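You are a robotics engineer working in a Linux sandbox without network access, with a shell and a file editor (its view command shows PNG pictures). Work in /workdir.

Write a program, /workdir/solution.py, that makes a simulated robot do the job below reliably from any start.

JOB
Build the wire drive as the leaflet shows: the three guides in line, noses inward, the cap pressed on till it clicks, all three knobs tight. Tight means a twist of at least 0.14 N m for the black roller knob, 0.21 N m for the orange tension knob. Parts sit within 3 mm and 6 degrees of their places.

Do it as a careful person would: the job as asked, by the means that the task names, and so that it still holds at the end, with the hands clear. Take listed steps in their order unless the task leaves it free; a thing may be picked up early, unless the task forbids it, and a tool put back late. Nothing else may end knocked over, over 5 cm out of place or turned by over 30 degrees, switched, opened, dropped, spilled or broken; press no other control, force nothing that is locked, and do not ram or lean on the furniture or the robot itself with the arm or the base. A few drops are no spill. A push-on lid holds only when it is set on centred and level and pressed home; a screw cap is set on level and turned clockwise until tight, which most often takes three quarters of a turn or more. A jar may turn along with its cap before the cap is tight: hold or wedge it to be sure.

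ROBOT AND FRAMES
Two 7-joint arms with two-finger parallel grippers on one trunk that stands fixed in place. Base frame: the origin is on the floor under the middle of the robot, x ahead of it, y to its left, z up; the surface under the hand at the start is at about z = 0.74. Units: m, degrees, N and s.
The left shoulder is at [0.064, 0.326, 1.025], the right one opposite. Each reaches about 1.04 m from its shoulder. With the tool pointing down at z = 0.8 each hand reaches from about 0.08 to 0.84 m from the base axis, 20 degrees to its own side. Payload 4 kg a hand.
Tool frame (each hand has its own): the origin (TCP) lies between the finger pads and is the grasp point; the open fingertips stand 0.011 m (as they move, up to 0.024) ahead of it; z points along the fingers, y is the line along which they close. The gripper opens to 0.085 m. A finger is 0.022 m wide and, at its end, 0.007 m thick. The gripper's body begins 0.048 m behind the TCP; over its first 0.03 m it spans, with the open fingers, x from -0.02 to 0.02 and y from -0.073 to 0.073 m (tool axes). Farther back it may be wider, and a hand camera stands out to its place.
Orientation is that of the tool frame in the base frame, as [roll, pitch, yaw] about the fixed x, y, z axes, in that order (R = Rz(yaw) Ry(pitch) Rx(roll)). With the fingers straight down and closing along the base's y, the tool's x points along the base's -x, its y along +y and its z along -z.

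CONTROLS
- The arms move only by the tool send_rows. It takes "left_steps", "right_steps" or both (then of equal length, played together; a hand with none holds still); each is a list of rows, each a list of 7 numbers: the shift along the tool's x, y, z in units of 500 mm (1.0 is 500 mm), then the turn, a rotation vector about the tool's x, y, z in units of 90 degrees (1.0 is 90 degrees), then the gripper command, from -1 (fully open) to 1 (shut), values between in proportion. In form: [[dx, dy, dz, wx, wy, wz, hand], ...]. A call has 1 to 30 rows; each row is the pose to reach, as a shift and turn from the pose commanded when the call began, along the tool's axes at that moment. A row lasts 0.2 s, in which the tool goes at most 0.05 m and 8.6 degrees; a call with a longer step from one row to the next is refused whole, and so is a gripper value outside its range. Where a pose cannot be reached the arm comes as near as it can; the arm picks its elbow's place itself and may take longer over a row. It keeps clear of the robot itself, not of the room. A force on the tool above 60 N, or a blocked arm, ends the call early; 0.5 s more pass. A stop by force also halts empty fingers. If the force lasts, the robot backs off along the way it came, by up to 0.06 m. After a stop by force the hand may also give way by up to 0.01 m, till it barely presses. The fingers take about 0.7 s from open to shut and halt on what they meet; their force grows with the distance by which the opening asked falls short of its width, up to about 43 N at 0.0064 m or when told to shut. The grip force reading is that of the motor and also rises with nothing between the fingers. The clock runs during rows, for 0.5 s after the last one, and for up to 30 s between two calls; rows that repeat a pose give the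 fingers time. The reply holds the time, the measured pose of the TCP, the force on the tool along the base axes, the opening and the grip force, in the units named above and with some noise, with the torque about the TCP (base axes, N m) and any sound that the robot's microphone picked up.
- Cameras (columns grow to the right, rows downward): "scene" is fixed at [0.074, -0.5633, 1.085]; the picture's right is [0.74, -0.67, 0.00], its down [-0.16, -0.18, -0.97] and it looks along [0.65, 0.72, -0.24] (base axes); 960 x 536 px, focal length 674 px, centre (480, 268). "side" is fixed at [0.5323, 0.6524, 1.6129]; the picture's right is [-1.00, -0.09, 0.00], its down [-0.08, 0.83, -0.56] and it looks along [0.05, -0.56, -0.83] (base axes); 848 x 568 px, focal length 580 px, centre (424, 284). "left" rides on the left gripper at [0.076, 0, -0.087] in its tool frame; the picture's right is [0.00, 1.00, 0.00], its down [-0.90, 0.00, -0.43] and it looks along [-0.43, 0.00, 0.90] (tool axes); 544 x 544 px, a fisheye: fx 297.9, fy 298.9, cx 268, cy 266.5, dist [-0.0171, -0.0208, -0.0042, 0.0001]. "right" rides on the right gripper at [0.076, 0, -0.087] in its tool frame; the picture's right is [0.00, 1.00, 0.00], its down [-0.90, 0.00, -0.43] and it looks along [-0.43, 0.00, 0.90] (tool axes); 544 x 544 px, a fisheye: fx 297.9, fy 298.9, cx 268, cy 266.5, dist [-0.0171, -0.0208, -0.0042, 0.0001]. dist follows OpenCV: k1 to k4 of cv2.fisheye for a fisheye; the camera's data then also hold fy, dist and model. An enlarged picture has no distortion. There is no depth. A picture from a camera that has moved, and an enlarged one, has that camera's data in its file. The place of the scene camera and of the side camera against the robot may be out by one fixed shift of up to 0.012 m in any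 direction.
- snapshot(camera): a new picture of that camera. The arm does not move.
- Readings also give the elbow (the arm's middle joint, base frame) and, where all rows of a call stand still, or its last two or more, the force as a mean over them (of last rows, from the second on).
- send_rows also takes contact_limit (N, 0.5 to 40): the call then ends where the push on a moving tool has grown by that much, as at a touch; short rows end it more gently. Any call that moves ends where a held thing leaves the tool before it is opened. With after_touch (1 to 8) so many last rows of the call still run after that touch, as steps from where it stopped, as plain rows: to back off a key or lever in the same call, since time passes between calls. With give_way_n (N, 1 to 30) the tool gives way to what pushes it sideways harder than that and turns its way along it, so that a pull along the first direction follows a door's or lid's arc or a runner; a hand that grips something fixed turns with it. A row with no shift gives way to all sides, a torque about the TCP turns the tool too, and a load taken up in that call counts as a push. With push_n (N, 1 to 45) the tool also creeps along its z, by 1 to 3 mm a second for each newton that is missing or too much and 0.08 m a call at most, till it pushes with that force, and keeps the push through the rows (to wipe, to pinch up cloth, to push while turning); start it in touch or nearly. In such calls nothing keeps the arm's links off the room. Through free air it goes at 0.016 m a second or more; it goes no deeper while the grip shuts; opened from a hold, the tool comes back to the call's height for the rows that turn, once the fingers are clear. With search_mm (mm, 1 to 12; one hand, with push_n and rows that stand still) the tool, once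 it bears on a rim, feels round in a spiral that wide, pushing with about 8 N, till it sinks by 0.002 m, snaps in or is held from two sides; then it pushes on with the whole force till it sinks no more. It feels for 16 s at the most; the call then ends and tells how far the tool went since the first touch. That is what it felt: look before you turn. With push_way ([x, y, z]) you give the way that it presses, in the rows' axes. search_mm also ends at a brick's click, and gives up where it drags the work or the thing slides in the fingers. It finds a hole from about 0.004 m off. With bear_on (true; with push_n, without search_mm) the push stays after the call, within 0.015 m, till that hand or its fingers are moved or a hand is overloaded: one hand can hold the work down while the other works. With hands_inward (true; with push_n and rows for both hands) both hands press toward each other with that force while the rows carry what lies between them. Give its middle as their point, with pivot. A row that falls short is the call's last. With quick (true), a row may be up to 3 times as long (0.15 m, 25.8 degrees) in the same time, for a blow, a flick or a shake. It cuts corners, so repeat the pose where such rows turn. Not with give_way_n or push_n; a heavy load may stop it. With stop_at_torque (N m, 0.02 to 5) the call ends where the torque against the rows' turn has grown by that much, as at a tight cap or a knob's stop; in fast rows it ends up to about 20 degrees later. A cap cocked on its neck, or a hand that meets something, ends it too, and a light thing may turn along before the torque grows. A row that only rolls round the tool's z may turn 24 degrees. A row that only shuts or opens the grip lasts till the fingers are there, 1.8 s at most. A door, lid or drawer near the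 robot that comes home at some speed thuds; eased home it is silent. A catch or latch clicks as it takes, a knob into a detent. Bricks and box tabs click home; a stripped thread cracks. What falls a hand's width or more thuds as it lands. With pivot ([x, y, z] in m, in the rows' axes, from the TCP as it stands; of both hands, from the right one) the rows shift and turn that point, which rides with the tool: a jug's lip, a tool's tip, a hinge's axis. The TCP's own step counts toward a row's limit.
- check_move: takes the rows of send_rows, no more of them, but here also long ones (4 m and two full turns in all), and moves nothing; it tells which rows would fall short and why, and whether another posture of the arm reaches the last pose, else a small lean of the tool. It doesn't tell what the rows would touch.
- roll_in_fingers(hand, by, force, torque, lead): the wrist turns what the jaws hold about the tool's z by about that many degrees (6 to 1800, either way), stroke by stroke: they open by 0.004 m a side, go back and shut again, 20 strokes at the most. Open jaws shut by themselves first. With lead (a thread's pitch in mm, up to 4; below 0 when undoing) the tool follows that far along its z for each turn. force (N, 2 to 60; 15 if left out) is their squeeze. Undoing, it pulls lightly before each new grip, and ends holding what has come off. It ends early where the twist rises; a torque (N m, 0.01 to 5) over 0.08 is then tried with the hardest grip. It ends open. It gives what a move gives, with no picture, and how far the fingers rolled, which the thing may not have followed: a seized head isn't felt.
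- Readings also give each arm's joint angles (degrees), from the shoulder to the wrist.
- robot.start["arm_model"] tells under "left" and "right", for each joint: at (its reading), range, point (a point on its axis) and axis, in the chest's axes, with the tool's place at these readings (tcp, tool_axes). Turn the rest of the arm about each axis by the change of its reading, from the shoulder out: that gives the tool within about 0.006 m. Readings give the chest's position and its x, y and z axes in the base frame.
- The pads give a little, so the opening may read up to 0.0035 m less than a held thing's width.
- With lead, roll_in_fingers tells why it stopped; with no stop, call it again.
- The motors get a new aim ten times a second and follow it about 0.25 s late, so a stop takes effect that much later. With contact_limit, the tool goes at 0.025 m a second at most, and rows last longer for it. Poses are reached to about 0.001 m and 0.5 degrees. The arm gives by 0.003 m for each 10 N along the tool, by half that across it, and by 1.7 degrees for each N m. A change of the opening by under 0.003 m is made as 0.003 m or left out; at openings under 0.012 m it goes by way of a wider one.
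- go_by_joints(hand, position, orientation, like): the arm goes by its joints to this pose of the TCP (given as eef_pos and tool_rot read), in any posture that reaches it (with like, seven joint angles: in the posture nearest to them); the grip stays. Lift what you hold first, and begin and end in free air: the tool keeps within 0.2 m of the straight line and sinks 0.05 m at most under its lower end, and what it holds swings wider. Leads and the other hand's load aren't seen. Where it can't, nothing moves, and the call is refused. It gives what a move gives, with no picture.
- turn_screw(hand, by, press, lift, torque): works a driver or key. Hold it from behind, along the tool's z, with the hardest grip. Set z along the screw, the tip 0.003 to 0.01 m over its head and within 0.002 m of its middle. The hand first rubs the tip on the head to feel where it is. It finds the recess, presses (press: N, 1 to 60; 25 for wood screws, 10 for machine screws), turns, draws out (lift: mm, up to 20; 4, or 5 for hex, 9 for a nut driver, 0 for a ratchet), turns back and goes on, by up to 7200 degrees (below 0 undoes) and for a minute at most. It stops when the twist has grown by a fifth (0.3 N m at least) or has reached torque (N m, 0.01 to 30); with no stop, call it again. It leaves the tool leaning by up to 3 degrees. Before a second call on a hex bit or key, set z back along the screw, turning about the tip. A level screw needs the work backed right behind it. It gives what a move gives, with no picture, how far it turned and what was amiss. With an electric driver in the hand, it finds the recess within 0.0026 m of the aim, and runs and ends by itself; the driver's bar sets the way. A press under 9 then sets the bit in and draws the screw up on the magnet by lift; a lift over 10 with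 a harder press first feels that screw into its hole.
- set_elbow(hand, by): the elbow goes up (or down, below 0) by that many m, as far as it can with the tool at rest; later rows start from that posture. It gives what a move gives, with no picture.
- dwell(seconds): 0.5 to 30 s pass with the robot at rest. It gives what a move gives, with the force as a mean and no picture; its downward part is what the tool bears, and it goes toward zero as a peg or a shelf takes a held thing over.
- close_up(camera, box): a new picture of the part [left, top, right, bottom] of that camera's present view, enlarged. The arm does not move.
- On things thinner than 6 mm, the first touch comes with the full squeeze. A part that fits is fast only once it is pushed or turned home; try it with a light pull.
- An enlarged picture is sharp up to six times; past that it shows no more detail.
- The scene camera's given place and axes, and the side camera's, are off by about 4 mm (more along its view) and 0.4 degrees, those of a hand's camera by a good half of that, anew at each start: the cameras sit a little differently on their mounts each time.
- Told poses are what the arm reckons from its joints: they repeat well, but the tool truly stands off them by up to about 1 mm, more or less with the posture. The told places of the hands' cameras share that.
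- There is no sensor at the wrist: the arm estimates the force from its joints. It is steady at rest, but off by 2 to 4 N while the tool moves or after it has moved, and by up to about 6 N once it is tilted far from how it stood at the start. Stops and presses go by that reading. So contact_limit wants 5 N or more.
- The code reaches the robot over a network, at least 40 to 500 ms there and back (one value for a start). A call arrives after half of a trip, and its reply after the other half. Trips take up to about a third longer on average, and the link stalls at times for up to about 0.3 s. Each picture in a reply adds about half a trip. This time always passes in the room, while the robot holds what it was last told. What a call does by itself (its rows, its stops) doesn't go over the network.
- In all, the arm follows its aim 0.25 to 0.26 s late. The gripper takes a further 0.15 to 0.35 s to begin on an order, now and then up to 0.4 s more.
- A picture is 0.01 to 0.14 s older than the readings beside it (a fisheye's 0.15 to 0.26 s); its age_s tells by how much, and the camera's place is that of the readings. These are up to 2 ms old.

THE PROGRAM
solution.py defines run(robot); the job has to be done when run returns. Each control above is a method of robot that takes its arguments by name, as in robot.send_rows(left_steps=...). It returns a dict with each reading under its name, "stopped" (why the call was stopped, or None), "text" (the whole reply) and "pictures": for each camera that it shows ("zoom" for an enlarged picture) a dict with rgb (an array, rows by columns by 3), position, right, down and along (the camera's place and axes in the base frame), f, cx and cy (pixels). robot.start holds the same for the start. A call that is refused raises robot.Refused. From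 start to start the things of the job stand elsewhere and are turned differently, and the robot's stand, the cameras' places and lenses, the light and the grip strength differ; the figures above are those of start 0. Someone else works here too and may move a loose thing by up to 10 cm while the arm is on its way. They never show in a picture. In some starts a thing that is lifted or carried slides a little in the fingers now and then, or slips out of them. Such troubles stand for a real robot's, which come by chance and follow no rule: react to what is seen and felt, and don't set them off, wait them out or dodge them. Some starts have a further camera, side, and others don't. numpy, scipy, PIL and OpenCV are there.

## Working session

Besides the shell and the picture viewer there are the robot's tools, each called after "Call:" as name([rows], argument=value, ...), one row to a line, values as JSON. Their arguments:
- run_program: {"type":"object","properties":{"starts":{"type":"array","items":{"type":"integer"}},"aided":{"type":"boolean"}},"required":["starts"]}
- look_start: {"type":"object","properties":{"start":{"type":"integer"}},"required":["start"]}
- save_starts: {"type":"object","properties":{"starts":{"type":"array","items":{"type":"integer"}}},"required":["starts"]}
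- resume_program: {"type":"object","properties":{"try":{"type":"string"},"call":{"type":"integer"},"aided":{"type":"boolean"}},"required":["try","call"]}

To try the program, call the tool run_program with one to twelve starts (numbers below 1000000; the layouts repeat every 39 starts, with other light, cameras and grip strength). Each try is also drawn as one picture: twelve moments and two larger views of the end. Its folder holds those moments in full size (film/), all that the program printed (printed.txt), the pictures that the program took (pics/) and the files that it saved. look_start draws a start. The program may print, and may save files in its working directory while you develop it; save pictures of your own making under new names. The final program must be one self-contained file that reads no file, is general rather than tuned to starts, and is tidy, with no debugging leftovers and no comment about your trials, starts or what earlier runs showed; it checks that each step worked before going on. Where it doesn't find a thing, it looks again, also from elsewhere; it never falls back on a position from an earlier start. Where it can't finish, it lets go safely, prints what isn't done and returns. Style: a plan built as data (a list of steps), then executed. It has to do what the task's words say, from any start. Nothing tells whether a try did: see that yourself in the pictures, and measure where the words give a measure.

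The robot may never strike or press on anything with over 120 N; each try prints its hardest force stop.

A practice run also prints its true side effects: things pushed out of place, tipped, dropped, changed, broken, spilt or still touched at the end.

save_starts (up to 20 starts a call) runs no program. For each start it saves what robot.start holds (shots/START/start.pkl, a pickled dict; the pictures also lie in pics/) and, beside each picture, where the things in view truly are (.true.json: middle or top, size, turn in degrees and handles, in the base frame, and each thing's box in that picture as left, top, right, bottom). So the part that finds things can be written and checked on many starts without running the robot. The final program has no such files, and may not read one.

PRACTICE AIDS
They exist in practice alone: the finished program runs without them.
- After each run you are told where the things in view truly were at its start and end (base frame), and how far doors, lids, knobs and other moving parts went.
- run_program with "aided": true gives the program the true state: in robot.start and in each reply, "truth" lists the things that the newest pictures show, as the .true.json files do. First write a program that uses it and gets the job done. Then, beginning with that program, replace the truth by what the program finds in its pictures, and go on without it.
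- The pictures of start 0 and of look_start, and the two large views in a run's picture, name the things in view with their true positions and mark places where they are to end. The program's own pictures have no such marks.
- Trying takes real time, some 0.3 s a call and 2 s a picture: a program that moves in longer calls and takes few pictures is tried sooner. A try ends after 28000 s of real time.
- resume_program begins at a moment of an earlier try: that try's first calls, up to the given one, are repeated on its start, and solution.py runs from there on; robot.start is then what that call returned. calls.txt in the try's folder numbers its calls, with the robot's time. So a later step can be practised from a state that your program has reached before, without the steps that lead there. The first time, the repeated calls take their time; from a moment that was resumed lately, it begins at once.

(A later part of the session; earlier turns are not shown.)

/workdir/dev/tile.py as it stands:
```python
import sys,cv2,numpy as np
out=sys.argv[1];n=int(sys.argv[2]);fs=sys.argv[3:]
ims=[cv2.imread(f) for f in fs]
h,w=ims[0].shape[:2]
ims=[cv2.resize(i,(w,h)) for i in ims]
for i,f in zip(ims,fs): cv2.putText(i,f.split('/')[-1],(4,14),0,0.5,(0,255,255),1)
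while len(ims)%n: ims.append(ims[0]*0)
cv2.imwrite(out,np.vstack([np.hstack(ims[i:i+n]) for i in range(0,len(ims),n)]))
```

```bash
cd /workdir && for s in 5 7 10; do echo == $s; grep -E "base (scan|calibrate)|CAL|PRINT|roll_in|stroke|heard [a-z]|  sight " runs/013_start$s/log.txt | cut -c1-170 | sed 's/the twist at the wrist rose to the torque asked for/TWIST/; s/call roll_in_fingers heard//'; done | head -150
```

```text
== 5
[26 34s]   base scan 0.49 [ 0.11  0.12 -2.08  0.   -0.   -0.93] v0026_base
[26 34s]   base scan 0.09 [-0.95  2.63 -0.13 -0.    0.   -3.22] v0026_base
[76 102s]   base calibrate 0.39 [-3.68 -0.34  1.2  -0.   -0.   -0.01] v0076_base
[76 102s] PRINT survey: the base is not where it was
[93 126s]   base scan 0.58 [-1.89 -4.31 -1.27 -0.   -0.    3.2 ] 
[93 126s]   base scan 0.06 [-0.01 -0.6  -0.15 -0.   -0.    0.2 ] v0093_base
[148 201s]   base calibrate 0.4 [-2.79  3.7   1.23 -0.   -0.    0.  ] v0148_base
[152 207s]   base calibrate 0.57 [-3.3   0.01  1.63 -0.   -0.   -0.04] 
[156 210s]   base calibrate 0.68 [-3.24 -0.41  3.85 -0.    0.   -0.17] 
[162 218s]   base calibrate 0.51 [ 1.03 -0.55  2.58 -0.   -0.   -0.06] v0162_base
[162 218s] CAL right [ 1.31 -0.78  5.42 -0.25  0.08  0.09]
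[169 232s]   base calibrate 0.68 [ 2.02 -1.34 -2.33 -0.   -0.    0.23] 
[174 241s]   base calibrate 0.71 [ 2.1   1.39 -2.   -0.    0.    0.18] 
[177 243s]   base calibrate 0.7 [ 2.15  1.51 -2.1   0.    0.    0.15] 
[182 250s]   base calibrate 0.73 [-0.57  0.85 -1.99  0.   -0.    0.27] 
[182 250s] CAL left [-0.37  1.87 -2.27  0.08 -0.04 -0.03]
[273 361s]   call send_rows heard snap None {} [637.  137.5 868.5] [ 33.7  51.5  33.6  65.3 -27.4  70.1 -94.6] 
[416 599s]    None None {'fingers rolled': 990.0, 'strokes': 6} [622.5 106.7 875.9] [  4.8  54.9 -40.5  62.2  34.   74.3 157.7] 
[421 676s]    None None {'fingers rolled': 900.0, 'strokes': 6} [623.4 106.6 873.9] [  3.7  54.7 -41.4  63.7  34.4  72.4 157.5] 
[423 701s]    None TWIST {'fingers rolled': 72.0, 'strokes': 3} [622.8 106.7 874.5] [ 11.6  50.5 -
[425 702s]   sight black roller knob 0.78 161 [ 0.23  0.33 -0.18  0.   -0.    3.77] v0425_sight
[434 712s]   stroke (67.5, np.float64(0.83))
[435 712s]   sight black roller knob 0.78 161 [ 0.3   0.16 -0.21 -0.   -0.    1.19] v0435_sight
[435 712s] PRINT black roller knob: held a twist of 0.83 N m
[502 878s]    None None {'fingers rolled': 990.0, 'strokes': 6} [619.4 166.4 875.2] [ -3.8  52.9 -44.3  69.3  36.7  71.4 159.7] 
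[504 938s]    None None {'fingers rolled': 720.0, 'strokes': 5} [619.  166.5 874.7] [ -3.5  52.6 -43.6  69.7  36.3  70.9 159.5] 
[506 978s]    None TWIST {'fingers rolled': 270.0, 'strokes': 4} [619.5 166.7 874.2] [ 11.1  46.6 
[510 981s]   sight black roller knob 0.82 161 [0.57 1.11 0.05 0.   0.   3.91] v0510_sight
[518 990s]   stroke (67.5, np.float64(0.73))
[519 990s]   sight black roller knob 0.82 161 [ 0.87  1.03 -0.08  0.   -0.   -0.1 ] v0519_sight
[519 990s] PRINT black roller knob: held a twist of 0.73 N m
[553 1032s] PRINT geared pressure roller: it is not where it was
[612 1117s] PRINT blue inlet guide: it has slid in the fingers
[639 1151s] PRINT blue inlet guide: it has slid in the fingers
[663 1180s] PRINT blue inlet guide: it has slid in the fingers
[781 1394s]    None None {'fingers rolled': 1000.0, 'strokes': 6} [548.7 132.7 888.5] [ -5.5  48.8 -53.5  82.2  41.2  69.3 168.9] 
[783 1467s]    None None {'fingers rolled': 900.0, 'strokes': 6} [549.  132.1 885.4] [ -5.3  48.9 -53.   82.4  41.2  68.8 169.8] 
[785 1493s]    None TWIST {'fingers rolled': 95.0, 'strokes': 3} [549.2 131.9 888.1] [ 10.2  39.6 
[787 1494s]   sight orange tension knob 0.84 104 [  0.19  -0.56  -0.01  -0.    -0.   -14.48] v0787_sight
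[795 1504s]   stroke (54.0, np.float64(0.69))
[796 1504s]   sight orange tension knob 0.73 104 [ 0.16 -0.46  0.01 -0.    0.    3.88] v0796_sight
[797 1516s]    None TWIST {'fingers rolled': 1.0, 'strokes': 2} [549.8 133.  888.5] [  2.7  42.6 -
[799 1517s]   sight orange tension knob 0.71 105 [ 0.16 -0.36  0.03 -0.    0.    4.21] v0799_sight
[808 1528s]   stroke (54.0, np.float64(0.63))
[809 1528s]   sight orange tension knob 0.76 105 [ 0.2  -0.47  0.01  0.    0.    3.29] v0809_sight
[809 1528s] PRINT orange tension knob: held a twist of 0.63 N m
[815 1537s] PRINT The wire drive is built.
== 7
[6 13s]   base scan 0.07 [ 6.11  1.62 -0.06  0.   -0.   -4.99] v0006_base
[6 13s]   base scan 0.65 [ 1.64 -0.24  1.11 -0.   -0.    0.68] 
[56 88s]   base calibrate 0.61 [-4.28  0.33  1.78  0.   -0.   -0.21] 
[60 94s]   base calibrate 0.77 [-3.08 -1.37  3.32 -0.    0.   -0.1 ] 
[63 96s]   base calibrate 0.75 [-2.57 -2.2   2.91  0.    0.   -0.1 ] 
[67 102s]   base calibrate 0.79 [-1.24  0.39  3.13 -0.    0.   -0.24] 
[67 102s] CAL right [ 0.7  -2.59  2.62 -0.45  0.08  0.1 ]
[73 113s]   base calibrate 0.77 [-2.5   2.29 -0.4   0.   -0.    0.21] 
[77 120s]   base calibrate 0.76 [ 2.55  0.02 -0.07 -0.    0.    0.16] 
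[81 123s]   base calibrate 0.74 [ 3.18  0.63 -0.2  -0.01  0.01  0.16] 
[85 129s]   base calibrate 0.75 [ 0.23 -3.49  0.19  0.    0.    0.28] 
[85 129s] CAL left [-1.54  4.66 -0.44  0.58  0.   -0.04]
[99 149s]   call send_rows heard thud stopped in row 4 (left hand): the held thing left the tool; the commanded pose is now the measured one {} [361.4 324.8 905.5] [  8.8
[99 149s] PRINT brass pinion: the left hand was stopped in row 4 (left hand): the held thing left the tool; the commanded pose is now the measured one
[180 250s]   call send_rows heard snap stopped in row 3 (left hand): it sank and bears again, or is held from two sides; the commanded pose is now the measured one {} [42
[254 333s] PRINT grooved feed roller: the left hand was stopped in row 5 (left hand): the held thing left the tool; the commanded pose is now the measured one
[352 518s]    None None {'fingers rolled': 990.0, 'strokes': 6} [453.7  12.  877.4] [  7.4  50.6 -59.1  86.7  44.7  69.  166.1] 
[354 579s]    None None {'fingers rolled': 720.0, 'strokes': 5} [454.1  11.9 875.5] [  7.4  50.3 -58.5  87.4  44.7  67.9 166.1] 
[356 620s]    None TWIST {'fingers rolled': 270.0, 'strokes': 4} [453.3  11.2 876.5] [ 23.2  38.9 
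[358 621s]   sight black roller knob 0.86 161 [-0.53 -0.39  0.07  0.   -0.    2.83] v0358_sight
[366 632s]   stroke (67.5, np.float64(0.39))
[367 632s]   sight black roller knob 0.8 160 [ 0.14 -0.31  0.11 -0.    0.    0.07] v0367_sight
[367 632s] PRINT black roller knob: held a twist of 0.39 N m
[407 749s]    None None {'fingers rolled': 1000.0, 'strokes': 6} [417.3 -35.9 879.9] [ 14.2  51.2 -59.7  85.6  45.2  69.8 169.7] 
[412 825s]    None None {'fingers rolled': 900.0, 'strokes': 6} [416.9 -35.4 876.4] [ 14.7  51.3 -59.4  85.8  45.8  69.8 169.3] 
[414 850s]    None TWIST {'fingers rolled': 71.0, 'strokes': 3} [416.6 -35.2 878.4] [ 24.3  42.1 -
[416 851s]   sight black roller knob 0.81 159 [-0.55  0.47 -0.12 -0.   -0.    3.4 ] v0416_sight
[425 862s]   stroke (67.5, np.float64(0.39))
[426 862s]   sight black roller knob 0.77 161 [-0.2   0.27 -0.07 -0.    0.    1.36] v0426_sight
[426 862s] PRINT black roller knob: held a twist of 0.39 N m
[445 888s] PRINT geared pressure roller: the fingers did not close on it as they should
[465 917s] PRINT geared pressure roller: the right hand was stopped in row 6 (right hand): the held thing left the tool; the commanded pose is now the measured one
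[514 979s] PRINT geared pressure roller: it has slid in the fingers
[564 1041s] PRINT blue inlet guide: it has slid in the fingers
[694 1281s]    None None {'fingers rolled': 1010.0, 'strokes': 6} [492.1 -55.8 893.2] [  57.    39.8   41.4   87.5  -27.7   63.1 -175.4] 
[696 1356s]    None None {'fingers rolled': 900.0, 'strokes': 6} [492.3 -55.8 890.3] [  58.    40.6   44.    88.   -30.6   63.6 -172.7] 
[698 1382s]    None TWIST {'fingers rolled': 95.0, 'strokes': 3} [492.  -55.8 891.2] [ 36.6  35.6 
[700 1384s]   sight orange tension knob 0.72 105 [  1.32  -1.01   0.03  -0.    -0.   -16.72] v0700_sight
[708 1393s]   stroke (54.0, np.float64(0.43))
[709 1393s]   sight orange tension knob 0.76 105 [ 1.37 -1.78  0.01 -0.    0.   11.  ] v0709_sight
[710 1405s]    None TWIST {'fingers rolled': 1.0, 'strokes': 2} [492.3 -54.5 892.5] [  47.3   36.7
[715 1409s]   sight orange tension knob 0.77 104 [ 1.51 -2.    0.06 -0.    0.   10.88] v0715_sight
[724 1419s]   stroke (54.0, np.float64(0.34))
[725 1419s]   sight orange tension knob 0.79 105 [ 0.7  -2.27  0.   -0.    0.   10.25] v0725_sight
[725 1419s] PRINT orange tension knob: held a twist of 0.34 N m
[729 1427s] PRINT The wire drive is built.
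== 10
[7 15s]   base scan 0.65 [-0.55 -1.06  0.87 -0.    0.   -0.31] 
[7 15s]   base scan 0.06 [-5.15  2.45  0.    0.   -0.    1.55] v0007_base
[68 112s]   base calibrate 0.76 [ 0.29  1.24 -1.77  0.    0.   -0.05] 
[72 118s]   base calibrate 0.73 [ 0.91 -1.35 -1.77 -0.   -0.   -0.08] 
[75 121s]   base calibrate 0.71 [ 0.86 -1.2  -1.86 -0.   -0.   -0.04] 
[82 130s]   base calibrate 0.72 [-1.66 -0.71 -1.95 -0.    0.   -0.04] 
[82 130s] CAL right [-0.1  -0.84 -2.11  0.2   0.03  0.08]
[89 144s]   base calibrate 0.79 [-0.56 -0.44  1.19 -0.   -0.    0.18] 
[95 153s]   base calibrate 0.75 [-0.68  0.74  1.35  0.    0.    0.12] 
[98 155s]   base calibrate 0.74 [-0.25  0.77  1.93  0.   -0.    0.17] 
[102 161s]   base calibrate 0.72 [0.18 0.46 1.71 0.   0.   0.09] 
[102 161s] CAL left [ 0.44  0.68  1.9   0.12 -0.03  0.04]
[187 267s]   call send_rows heard snap None {} [556.2 126.2 867.5] [ 31.2  40.4  15.7  83.2 -12.2  57.8 -14.3] 
[246 346s] PRINT grooved feed roller: the left hand was stopped in row 4 (left hand): the held thing left the tool; the commanded pose is now the measured one
[347 542s]    None None {'fingers rolled': 990.0, 'strokes': 6} [583.4 106.8 877.9] [  1.2  51.2 -45.3  73.3  36.6  69.4 163. ] 
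[351 604s]    None None {'fingers rolled': 720.0, 'strokes': 5} [583.6 107.2 875.9] [  0.3  52.1 -47.1  73.1  37.6  69.9 162.6] 
[356 646s]    None TWIST {'fingers rolled': 270.0, 'strokes': 4} [583.5 106.9 874.9] [ 16.1  44.3 
[358 648s]   sight black roller knob 0.84 161 [ 0.05  0.41 -0.14  0.    0.   -5.1 ] v0358_sight
[366 658s]   stroke (67.5, np.float64(0.27))
[367 658s]   sight black roller knob 0.82 160 [ 0.65  0.86 -0.08  0.   -0.   -5.01] v0367_sight
[367 658s] PRINT black roller knob: held a twist of 0.27 N m
[412 782s]    None None {'fingers rolled': 1000.0, 'strokes': 6} [523.7 116.5 877.5] [ -5.7  49.4 -55.9  86.1  42.1  67.4 163.4] 
[416 844s]    None None {'fingers rolled': 720.0, 'strokes': 5} [524.4 115.6 876.1] [ -4.6  48.7 -54.5  86.5  42.1  66.5 163.4] 
[418 884s]    None TWIST {'fingers rolled': 244.0, 'strokes': 4} [524.1 116.2 876.3] [ 15.2  38.2 
[423 888s]   sight black roller knob 0.84 161 [-0.2   0.58 -0.08  0.    0.    2.51] v0423_sight
[431 898s]   stroke (67.5, np.float64(0.47))
[432 898s]   sight black roller knob 0.8 160 [ 0.27  0.6  -0.18  0.   -0.    0.14] v0432_sight
[432 898s] PRINT black roller knob: held a twist of 0.47 N m
[478 960s] PRINT geared pressure roller: it has slid in the fingers
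[481 965s]   call send_rows heard thud stopped in row 4 (right hand): the held thing left the tool; the commanded pose is now the measured one {} [449.9 -70.3 843.2] [31.
[481 965s] PRINT geared pressure roller: the right hand was stopped in row 4 (right hand): the held thing left the tool; the commanded pose is now the measured one
[587 1112s] PRINT red pressure bridge: the right hand was stopped in row 23 (right hand): the held thing left the tool; the commanded pose is now the measured one
[803 1435s] PRINT Stopped: it is not to be seen. Not done: red pressure bridge, orange tension knob.
```

```bash
cd /workdir && for s in 5 7 10; do echo == $s; grep -B3 -E "PRINT.*(slid|did not close|not where)" runs/013_start$s/log.txt | cut -c1-200 ; done; grep -h -E "  slid [0-9]" runs/013_start*/log.txt | awk '{print $4}' | sort -n | tr '\n' ' '
```

```text
== 5
[70 93s]   identify [ 339.8  -558.28] 200.0 [ 0.09 -0.14] none [('ow shaft cap', 0.07, 97), ('tension knob', 0.06, 117)] v0070_id
[70 93s] SCAN ((550, -320),) 17 True
[76 102s]   base calibrate 0.39 [-3.68 -0.34  1.2  -0.   -0.   -0.01] v0076_base
[76 102s] PRINT survey: the base is not where it was
--
[548 1023s]   check_seat geared pressure roller 0.55 362 [ 0.02 -0.03 -0.28 -0.    0.    0.05] v0548_check_seat
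[548 1023s] TAKE geared pressure roller [ 381.23 -162.43] 0.91 left 0 Grip(heading=0, width=38, tips=12.5) rolls 29.7 11.72
[553 1032s]   take geared pressure roller 0.01 372 [-8.16  5.91  0.   -0.    0.   -0.14] v0553_take
[553 1032s] PRINT geared pressure roller: it is not where it was
--
[611 1117s]   base sight_base 0.68 [ 0.4  -0.62  0.5   0.    0.    0.02] v0611_base
[612 1117s]   slid-fit [-2.36 -0.09  3.78  0.8   1.33 -0.33] 0.72 18.1 v0612_slid ('true', array([ 9.81, -0.32, 22.61]), 0)
[612 1117s]   slid 0.73
[612 1117s] PRINT blue inlet guide: it has slid in the fingers
--
[638 1151s]   base sight_base 0.69 [0.04 0.21 0.06 0.   0.   0.01] v0638_base
[639 1151s]   slid-fit [-2.63  0.22  3.68  0.46  1.22 -1.01] 0.74 18.1 v0639_slid ('true', array([ 8.55, -0.77, 22.29]), 1)
[639 1151s]   slid 0.93
[639 1151s] PRINT blue inlet guide: it has slid in the fingers
--
[662 1180s]   base sight_base 0.69 [-0.07  0.07  0.11  0.    0.   -0.01] v0662_base
[663 1180s]   slid-fit [-1.73  0.04  2.17  0.48  1.14 -0.43] 0.73 18.1 v0663_slid ('true', array([ 9.03, -0.74, 21.97]), 0)
[663 1180s]   slid 0.87
[663 1180s] PRINT blue inlet guide: it has slid in the fingers
== 7
[437 879s]   take geared pressure roller 0.79 367 [ 1.72  1.76  0.18 -0.   -0.   -0.45] v0437_take
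[439 883s]   move {'contact_limit': 8} [ 0.06  0.45 -0.03 -0.18  0.47 -0.21] [ 2.1  1.1 -0.6] 
[445 888s]   take geared pressure roller 0.04 220 [ 3.68 -3.22 -0.01  0.   -0.    1.62] v0445_take
[445 888s] PRINT geared pressure roller: the fingers did not close on it as they should
--
[513 979s]   base sight_base 0.72 [ 0.04 -0.47 -0.76 -0.    0.   -0.05] v0513_base
[514 979s]   slid-fit [ 0.12 -0.04  0.94  0.14  0.03  1.07] 0.65 37.2 v0514_slid ('true', array([-0.26,  0.26, 26.4 ]), 0)
[514 979s]   slid 0.75
[514 979s] PRINT geared pressure roller: it has slid in the fingers
--
[563 1041s]   base sight_base 0.77 [-0.38  2.02  0.18  0.   -0.   -0.  ] v0563_base
[564 1041s]   slid-fit [ 1.27  0.11  2.39 -0.44 -0.05 -0.45] 0.63 18.0 v0564_slid ('true', array([-8.92, -0.67, 26.67]), 1)
[564 1041s]   slid 2.84
[564 1041s] PRINT blue inlet guide: it has slid in the fingers
== 10
[477 960s]   base sight_base 0.8 [ 0.18 -0.37 -0.43 -0.   -0.    0.15] v0477_base
[478 960s]   slid-fit [-0.11 -0.07  0.2   0.25 -0.07 -2.96] 0.74 36.7 v0478_slid ('true', array([ 1.17, -0.44, 24.4 ]), 0)
[478 960s]   slid 1.0
[478 960s] PRINT geared pressure roller: it has slid in the fingers
0.02 0.02 0.02 0.03 0.03 0.03 0.03 0.03 0.03 0.03 0.03 0.04 0.04 0.04 0.04 0.04 0.04 0.04 0.04 0.04 0.04 0.05 0.05 0.05 0.05 0.05 0.05 0.05 0.05 0.05 0.05 0.05 0.06 0.06 0.06 0.06 0.06 0.06 0.06 0.06 0.06 0.07 0.07 0.07 0.08 0.08 0.08 0.09 0.09 0.09 0.09 0.09 0.09 0.09 0.1 0.1 0.1 0.1 0.1 0.1 0.1 0.1 0.11 0.11 0.11 0.11 0.11 0.12 0.12 0.12 0.13 0.13 0.14 0.14 0.14 0.15 0.15 0.15 0.15 0.17 0.18 0.18 0.18 0.2 0.21 0.22 0.23 0.25 0.25 0.26 0.29 0.3 0.33 0.34 0.35 0.36 0.36 0.37 0.39 0.4 0.44 0.46 0.47 0.5 0.59 0.67 0.68 0.69 0.73 0.75 0.77 0.86 0.87 0.93 0.99 0.99 1.0 1.04 1.14 1.16 1.71 1.74 1.9 2.84 
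```

```bash
cd /workdir && python3 dev/tile.py /tmp/a.png 4 runs/013_start5/v0076_base.jpg runs/013_start5/v060*_take.jpg runs/013_start5/v0612_slid.jpg runs/013_start7/v0445_take.jpg runs/013_start10/v0478_slid.jpg runs/013_start10/v0621*.jpg runs/013_start7/v0564_slid.jpg; grep -n -E "NEW|SCAN" runs/013_start5/log.txt | head -60 | cut -c1-190 | awk 'NR<=26'; grep -n -B4 -A3 "v0445_take" runs/013_start7/log.txt | cut -c1-200 | head -3; sed -n 440,446p runs/013_start7/calls.txt | cut -c1-300
```

```text
3:[9 15s]   identify [399.96 -69.21] 1440.0 [ 0.52 -0.22] NEW orange tension knob [('tension knob', 0.89, 114), ('outlet guide', 0.44, 177)] 
4:[10 15s]   identify [402.46 154.59] 788.0 [ 0.22 -0.86] NEW brass outlet guide [('outlet guide', 0.79, 192), ('ow shaft cap', 0.34, 97)] 
5:[11 15s]   identify [436.11  44.45] 876.0 [-0.29  0.28] NEW blue inlet guide [(' inlet guide', 0.85, 191), ('centre guide', 0.47, 124)] 
6:[12 15s]   identify [437.34 425.54] 1180.0 [ 0.08 -0.25] NEW grooved feed roller [(' feed roller', 0.87, 327), ('ssure roller', 0.51, 384)] 
7:[13 15s]   identify [456.79 301.79] 524.0 [ 0.23 -1.11] NEW yellow shaft cap [('ow shaft cap', 0.95, 96), ('outlet guide', 0.29, 186)] 
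8:[14 15s]   identify [475.34 154.58] 1084.0 [ 0.06 -0.04] NEW black drive gear [('k drive gear', 0.61, 344), ('ow shaft cap', 0.33, 96)] 
9:[15 15s]   identify [505.48 367.87] 1144.0 [ 0.07 -0.08] NEW black drive gear [('k drive gear', 0.49, 344), ('ow shaft cap', 0.29, 96)] 
11:[17 15s]   identify [546.28 -28.39] 1028.0 [ 0.09 -0.11] NEW geared pressure roller [('ssure roller', 0.56, 382), (' feed roller', 0.48, 326)] 
12:[18 15s]   identify [550.42 450.66] 928.0 [ 0.34 -1.06] NEW brass pinion [('brass pinion', 0.56, 139), ('ow shaft cap', 0.28, 96)] 
13:[19 15s]   identify [606.69 339.27] 1016.0 [ 0.1  -0.24] NEW grooved feed roller [(' feed roller', 0.79, 325), ('ssure roller', 0.5, 378)] 
16:[22 15s]   identify [696.22 181.7 ] 184.0 [ 0.07 -0.45] NEW black roller knob [(' roller knob', 0.83, 165), ('centre guide', 0.43, 124)] 
17:[22 15s] SCAN ((570, 190),) 11 False
20:[27 34s]   identify [724.77 339.01] 540.0 [ 0.11 -0.19] NEW black roller knob [(' roller knob', 0.81, 165), ('centre guide', 0.37, 123)] 
21:[28 34s]   identify [787.71  23.82] 364.0 [ 0.1  -0.13] NEW white centre guide [(' inlet guide', 0.5, 182), ('outlet guide', 0.5, 182)] 
22:[29 34s]   identify [791.9  -15.93] 240.0 [ 0.09 -0.12] NEW white centre guide [(' inlet guide', 0.48, 144), ('outlet guide', 0.48, 144)] 
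23:[29 34s] SCAN ((800, 200),) 14 False
24:[35 44s]   identify [595.38 544.06] 416.0 [ 0.09 -0.22] NEW white centre guide [('centre guide', 0.92, 124), (' inlet guide', 0.41, 199)] 
27:[37 44s] SCAN ((800, 470),) 15 False
29:[41 53s] SCAN ((550, 470),) 15 False
32:[48 60s]   identify [ 376.01 -164.7 ] 1080.0 [ 0.07 -0.09] NEW geared pressure roller [('ssure roller', 0.59, 380), (' feed roller', 0.45, 325)] 
33:[49 60s]   identify [ 555.13 -143.96] 3244.0 [ 0.92 -0.19] NEW red pressure bridge [('ssure bridge', 0.84, 521), ('outlet guide', 0.34, 201)] 
34:[49 60s] SCAN ((570, -50),) 17 True
35:[53 72s] SCAN ((760, -50),) 17 True
39:[64 84s] SCAN ((790, -320),) 17 True
41:[70 93s] SCAN ((550, -320),) 17 True
50:[90 117s] SCAN ((570, 190), 0) 17 False
207-[427 863s] TAKE geared pressure roller [ 393.12 -403.51] 0.65 right 0 Grip(heading=0, width=38, tips=12.5) rolls 87.12 114.66
208-[428 865s]   call set_elbow heard None None {} [416.8 -35.5 903.4] [ 33.9  36.2 -19.3  85.3  12.9  60.4 143. ] 
209-[437 879s]   take geared pressure roller 0.79 367 [ 1.72  1.76  0.18 -0.   -0.   -0.45] v0437_take
440 883.4 s send_rows
441 884.2 s send_rows
442 885.0 s send_rows
443 885.7 s send_rows
444 887.5 s send_rows
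445 887.5 s close_up
446 889.0 s send_rows[ WARN:0@0.019] global loadsave.cpp:275 findDecoder imread_('runs/013_start10/v0621*.jpg'): can't open/read file: check file path/integrity
Traceback (most recent call last):
  File "/workdir/dev/tile.py", line 5, in <module>
    ims=[cv2.resize(i,(w,h)) for i in ims]
         ~~~~~~~~~~^^^^^^^^^
cv2.error: OpenCV(4.12.0) /io/opencv/modules/imgproc/src/resize.cpp:4208: error: (-215:Assertion failed) !ssize.empty() in function 'resize'
```

View /tmp/a.png

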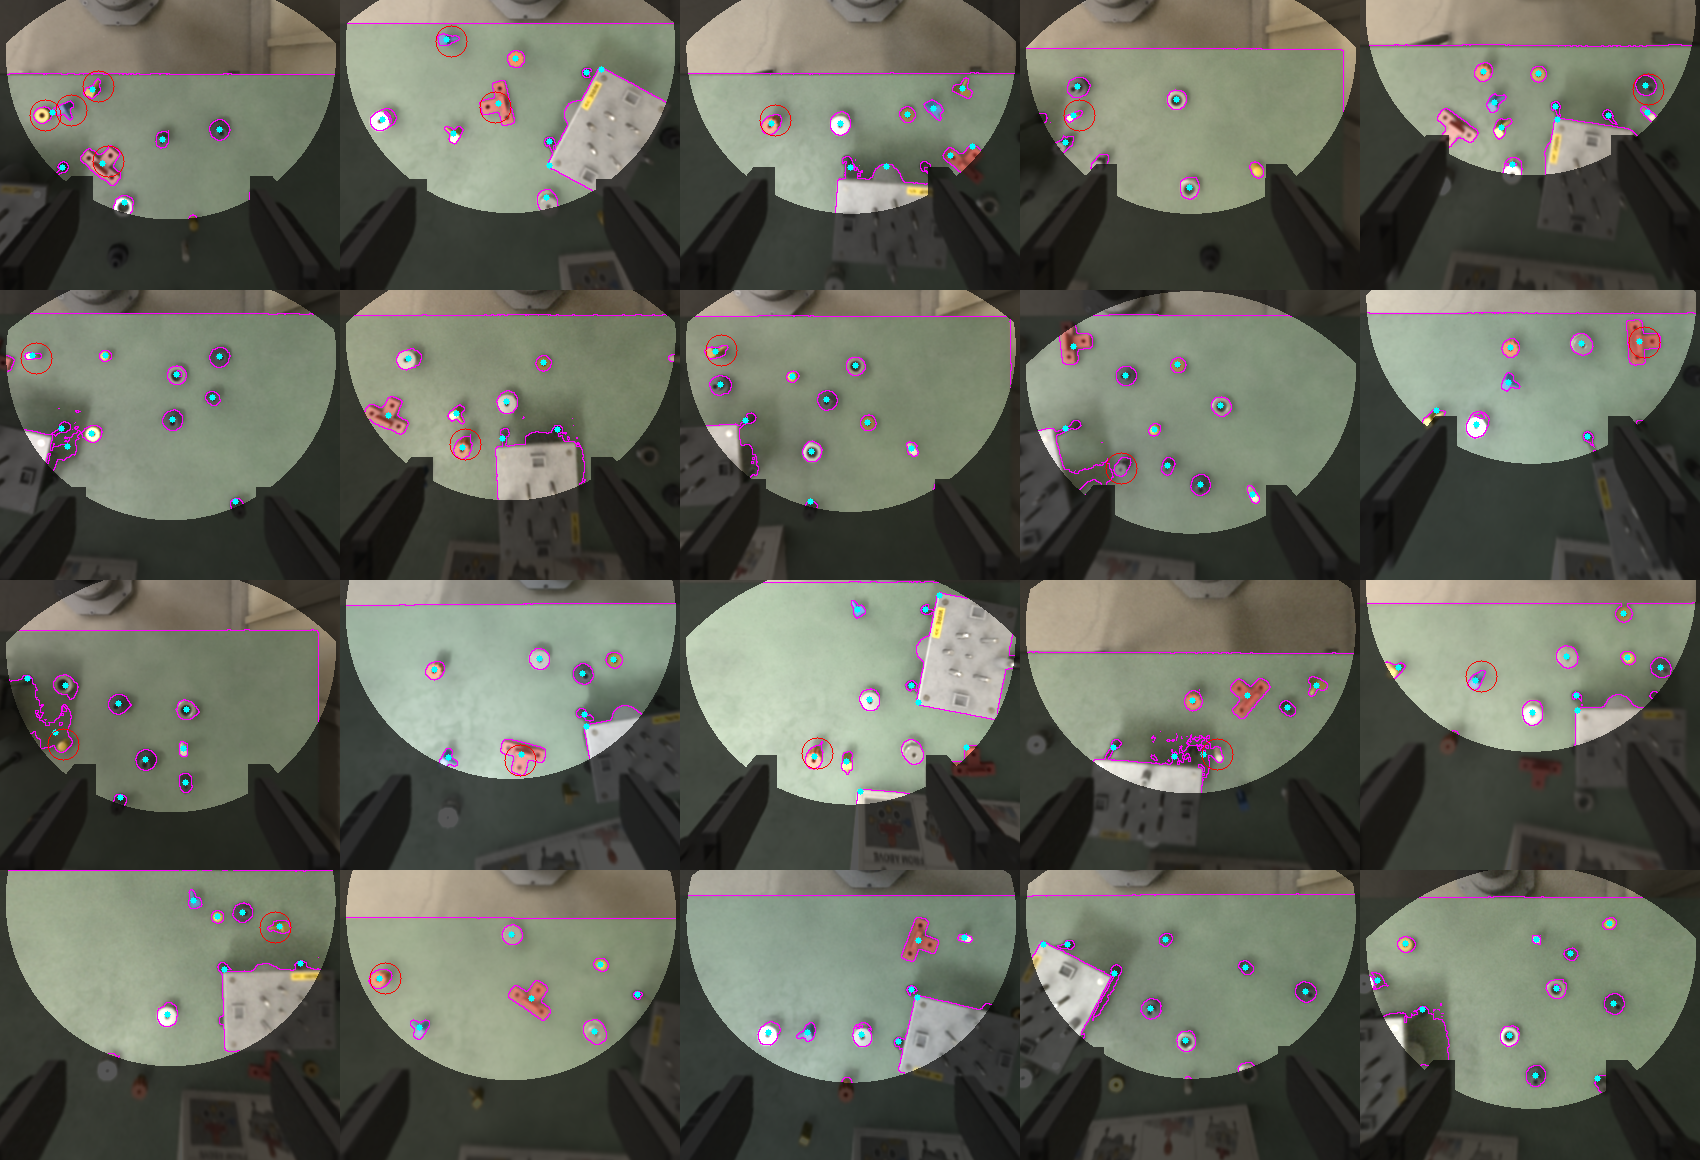

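```bash
cd /workdir && rm /tmp/a.png; python3 dev/tile.py /tmp/a.png 4 runs/013_start5/v0076_base.jpg runs/013_start5/v060*_take.jpg runs/013_start5/v0612_slid.jpg runs/013_start7/v0437_take.jpg runs/013_start7/v0445_take.jpg runs/013_start10/v0478_slid.jpg  runs/013_start7/v0564_slid.jpg runs/013_start10/v0616_id.jpg; cat dev/tile.py; ls runs/013_start5/pics | head -5; ls runs/013_start5/pics | wc -l
```

```text
import sys,cv2,numpy as np
out=sys.argv[1];n=int(sys.argv[2]);fs=sys.argv[3:]
ims=[cv2.imread(f) for f in fs]
h,w=ims[0].shape[:2]
ims=[cv2.resize(i,(w,h)) for i in ims]
for i,f in zip(ims,fs): cv2.putText(i,f.split('/')[-1],(4,14),0,0.5,(0,255,255),1)
while len(ims)%n: ims.append(ims[0]*0)
cv2.imwrite(out,np.vstack([np.hstack(ims[i:i+n]) for i in range(0,len(ims),n)]))
000_left.json
000_left.png
000_right.json
000_right.png
000_scene.json
394
```

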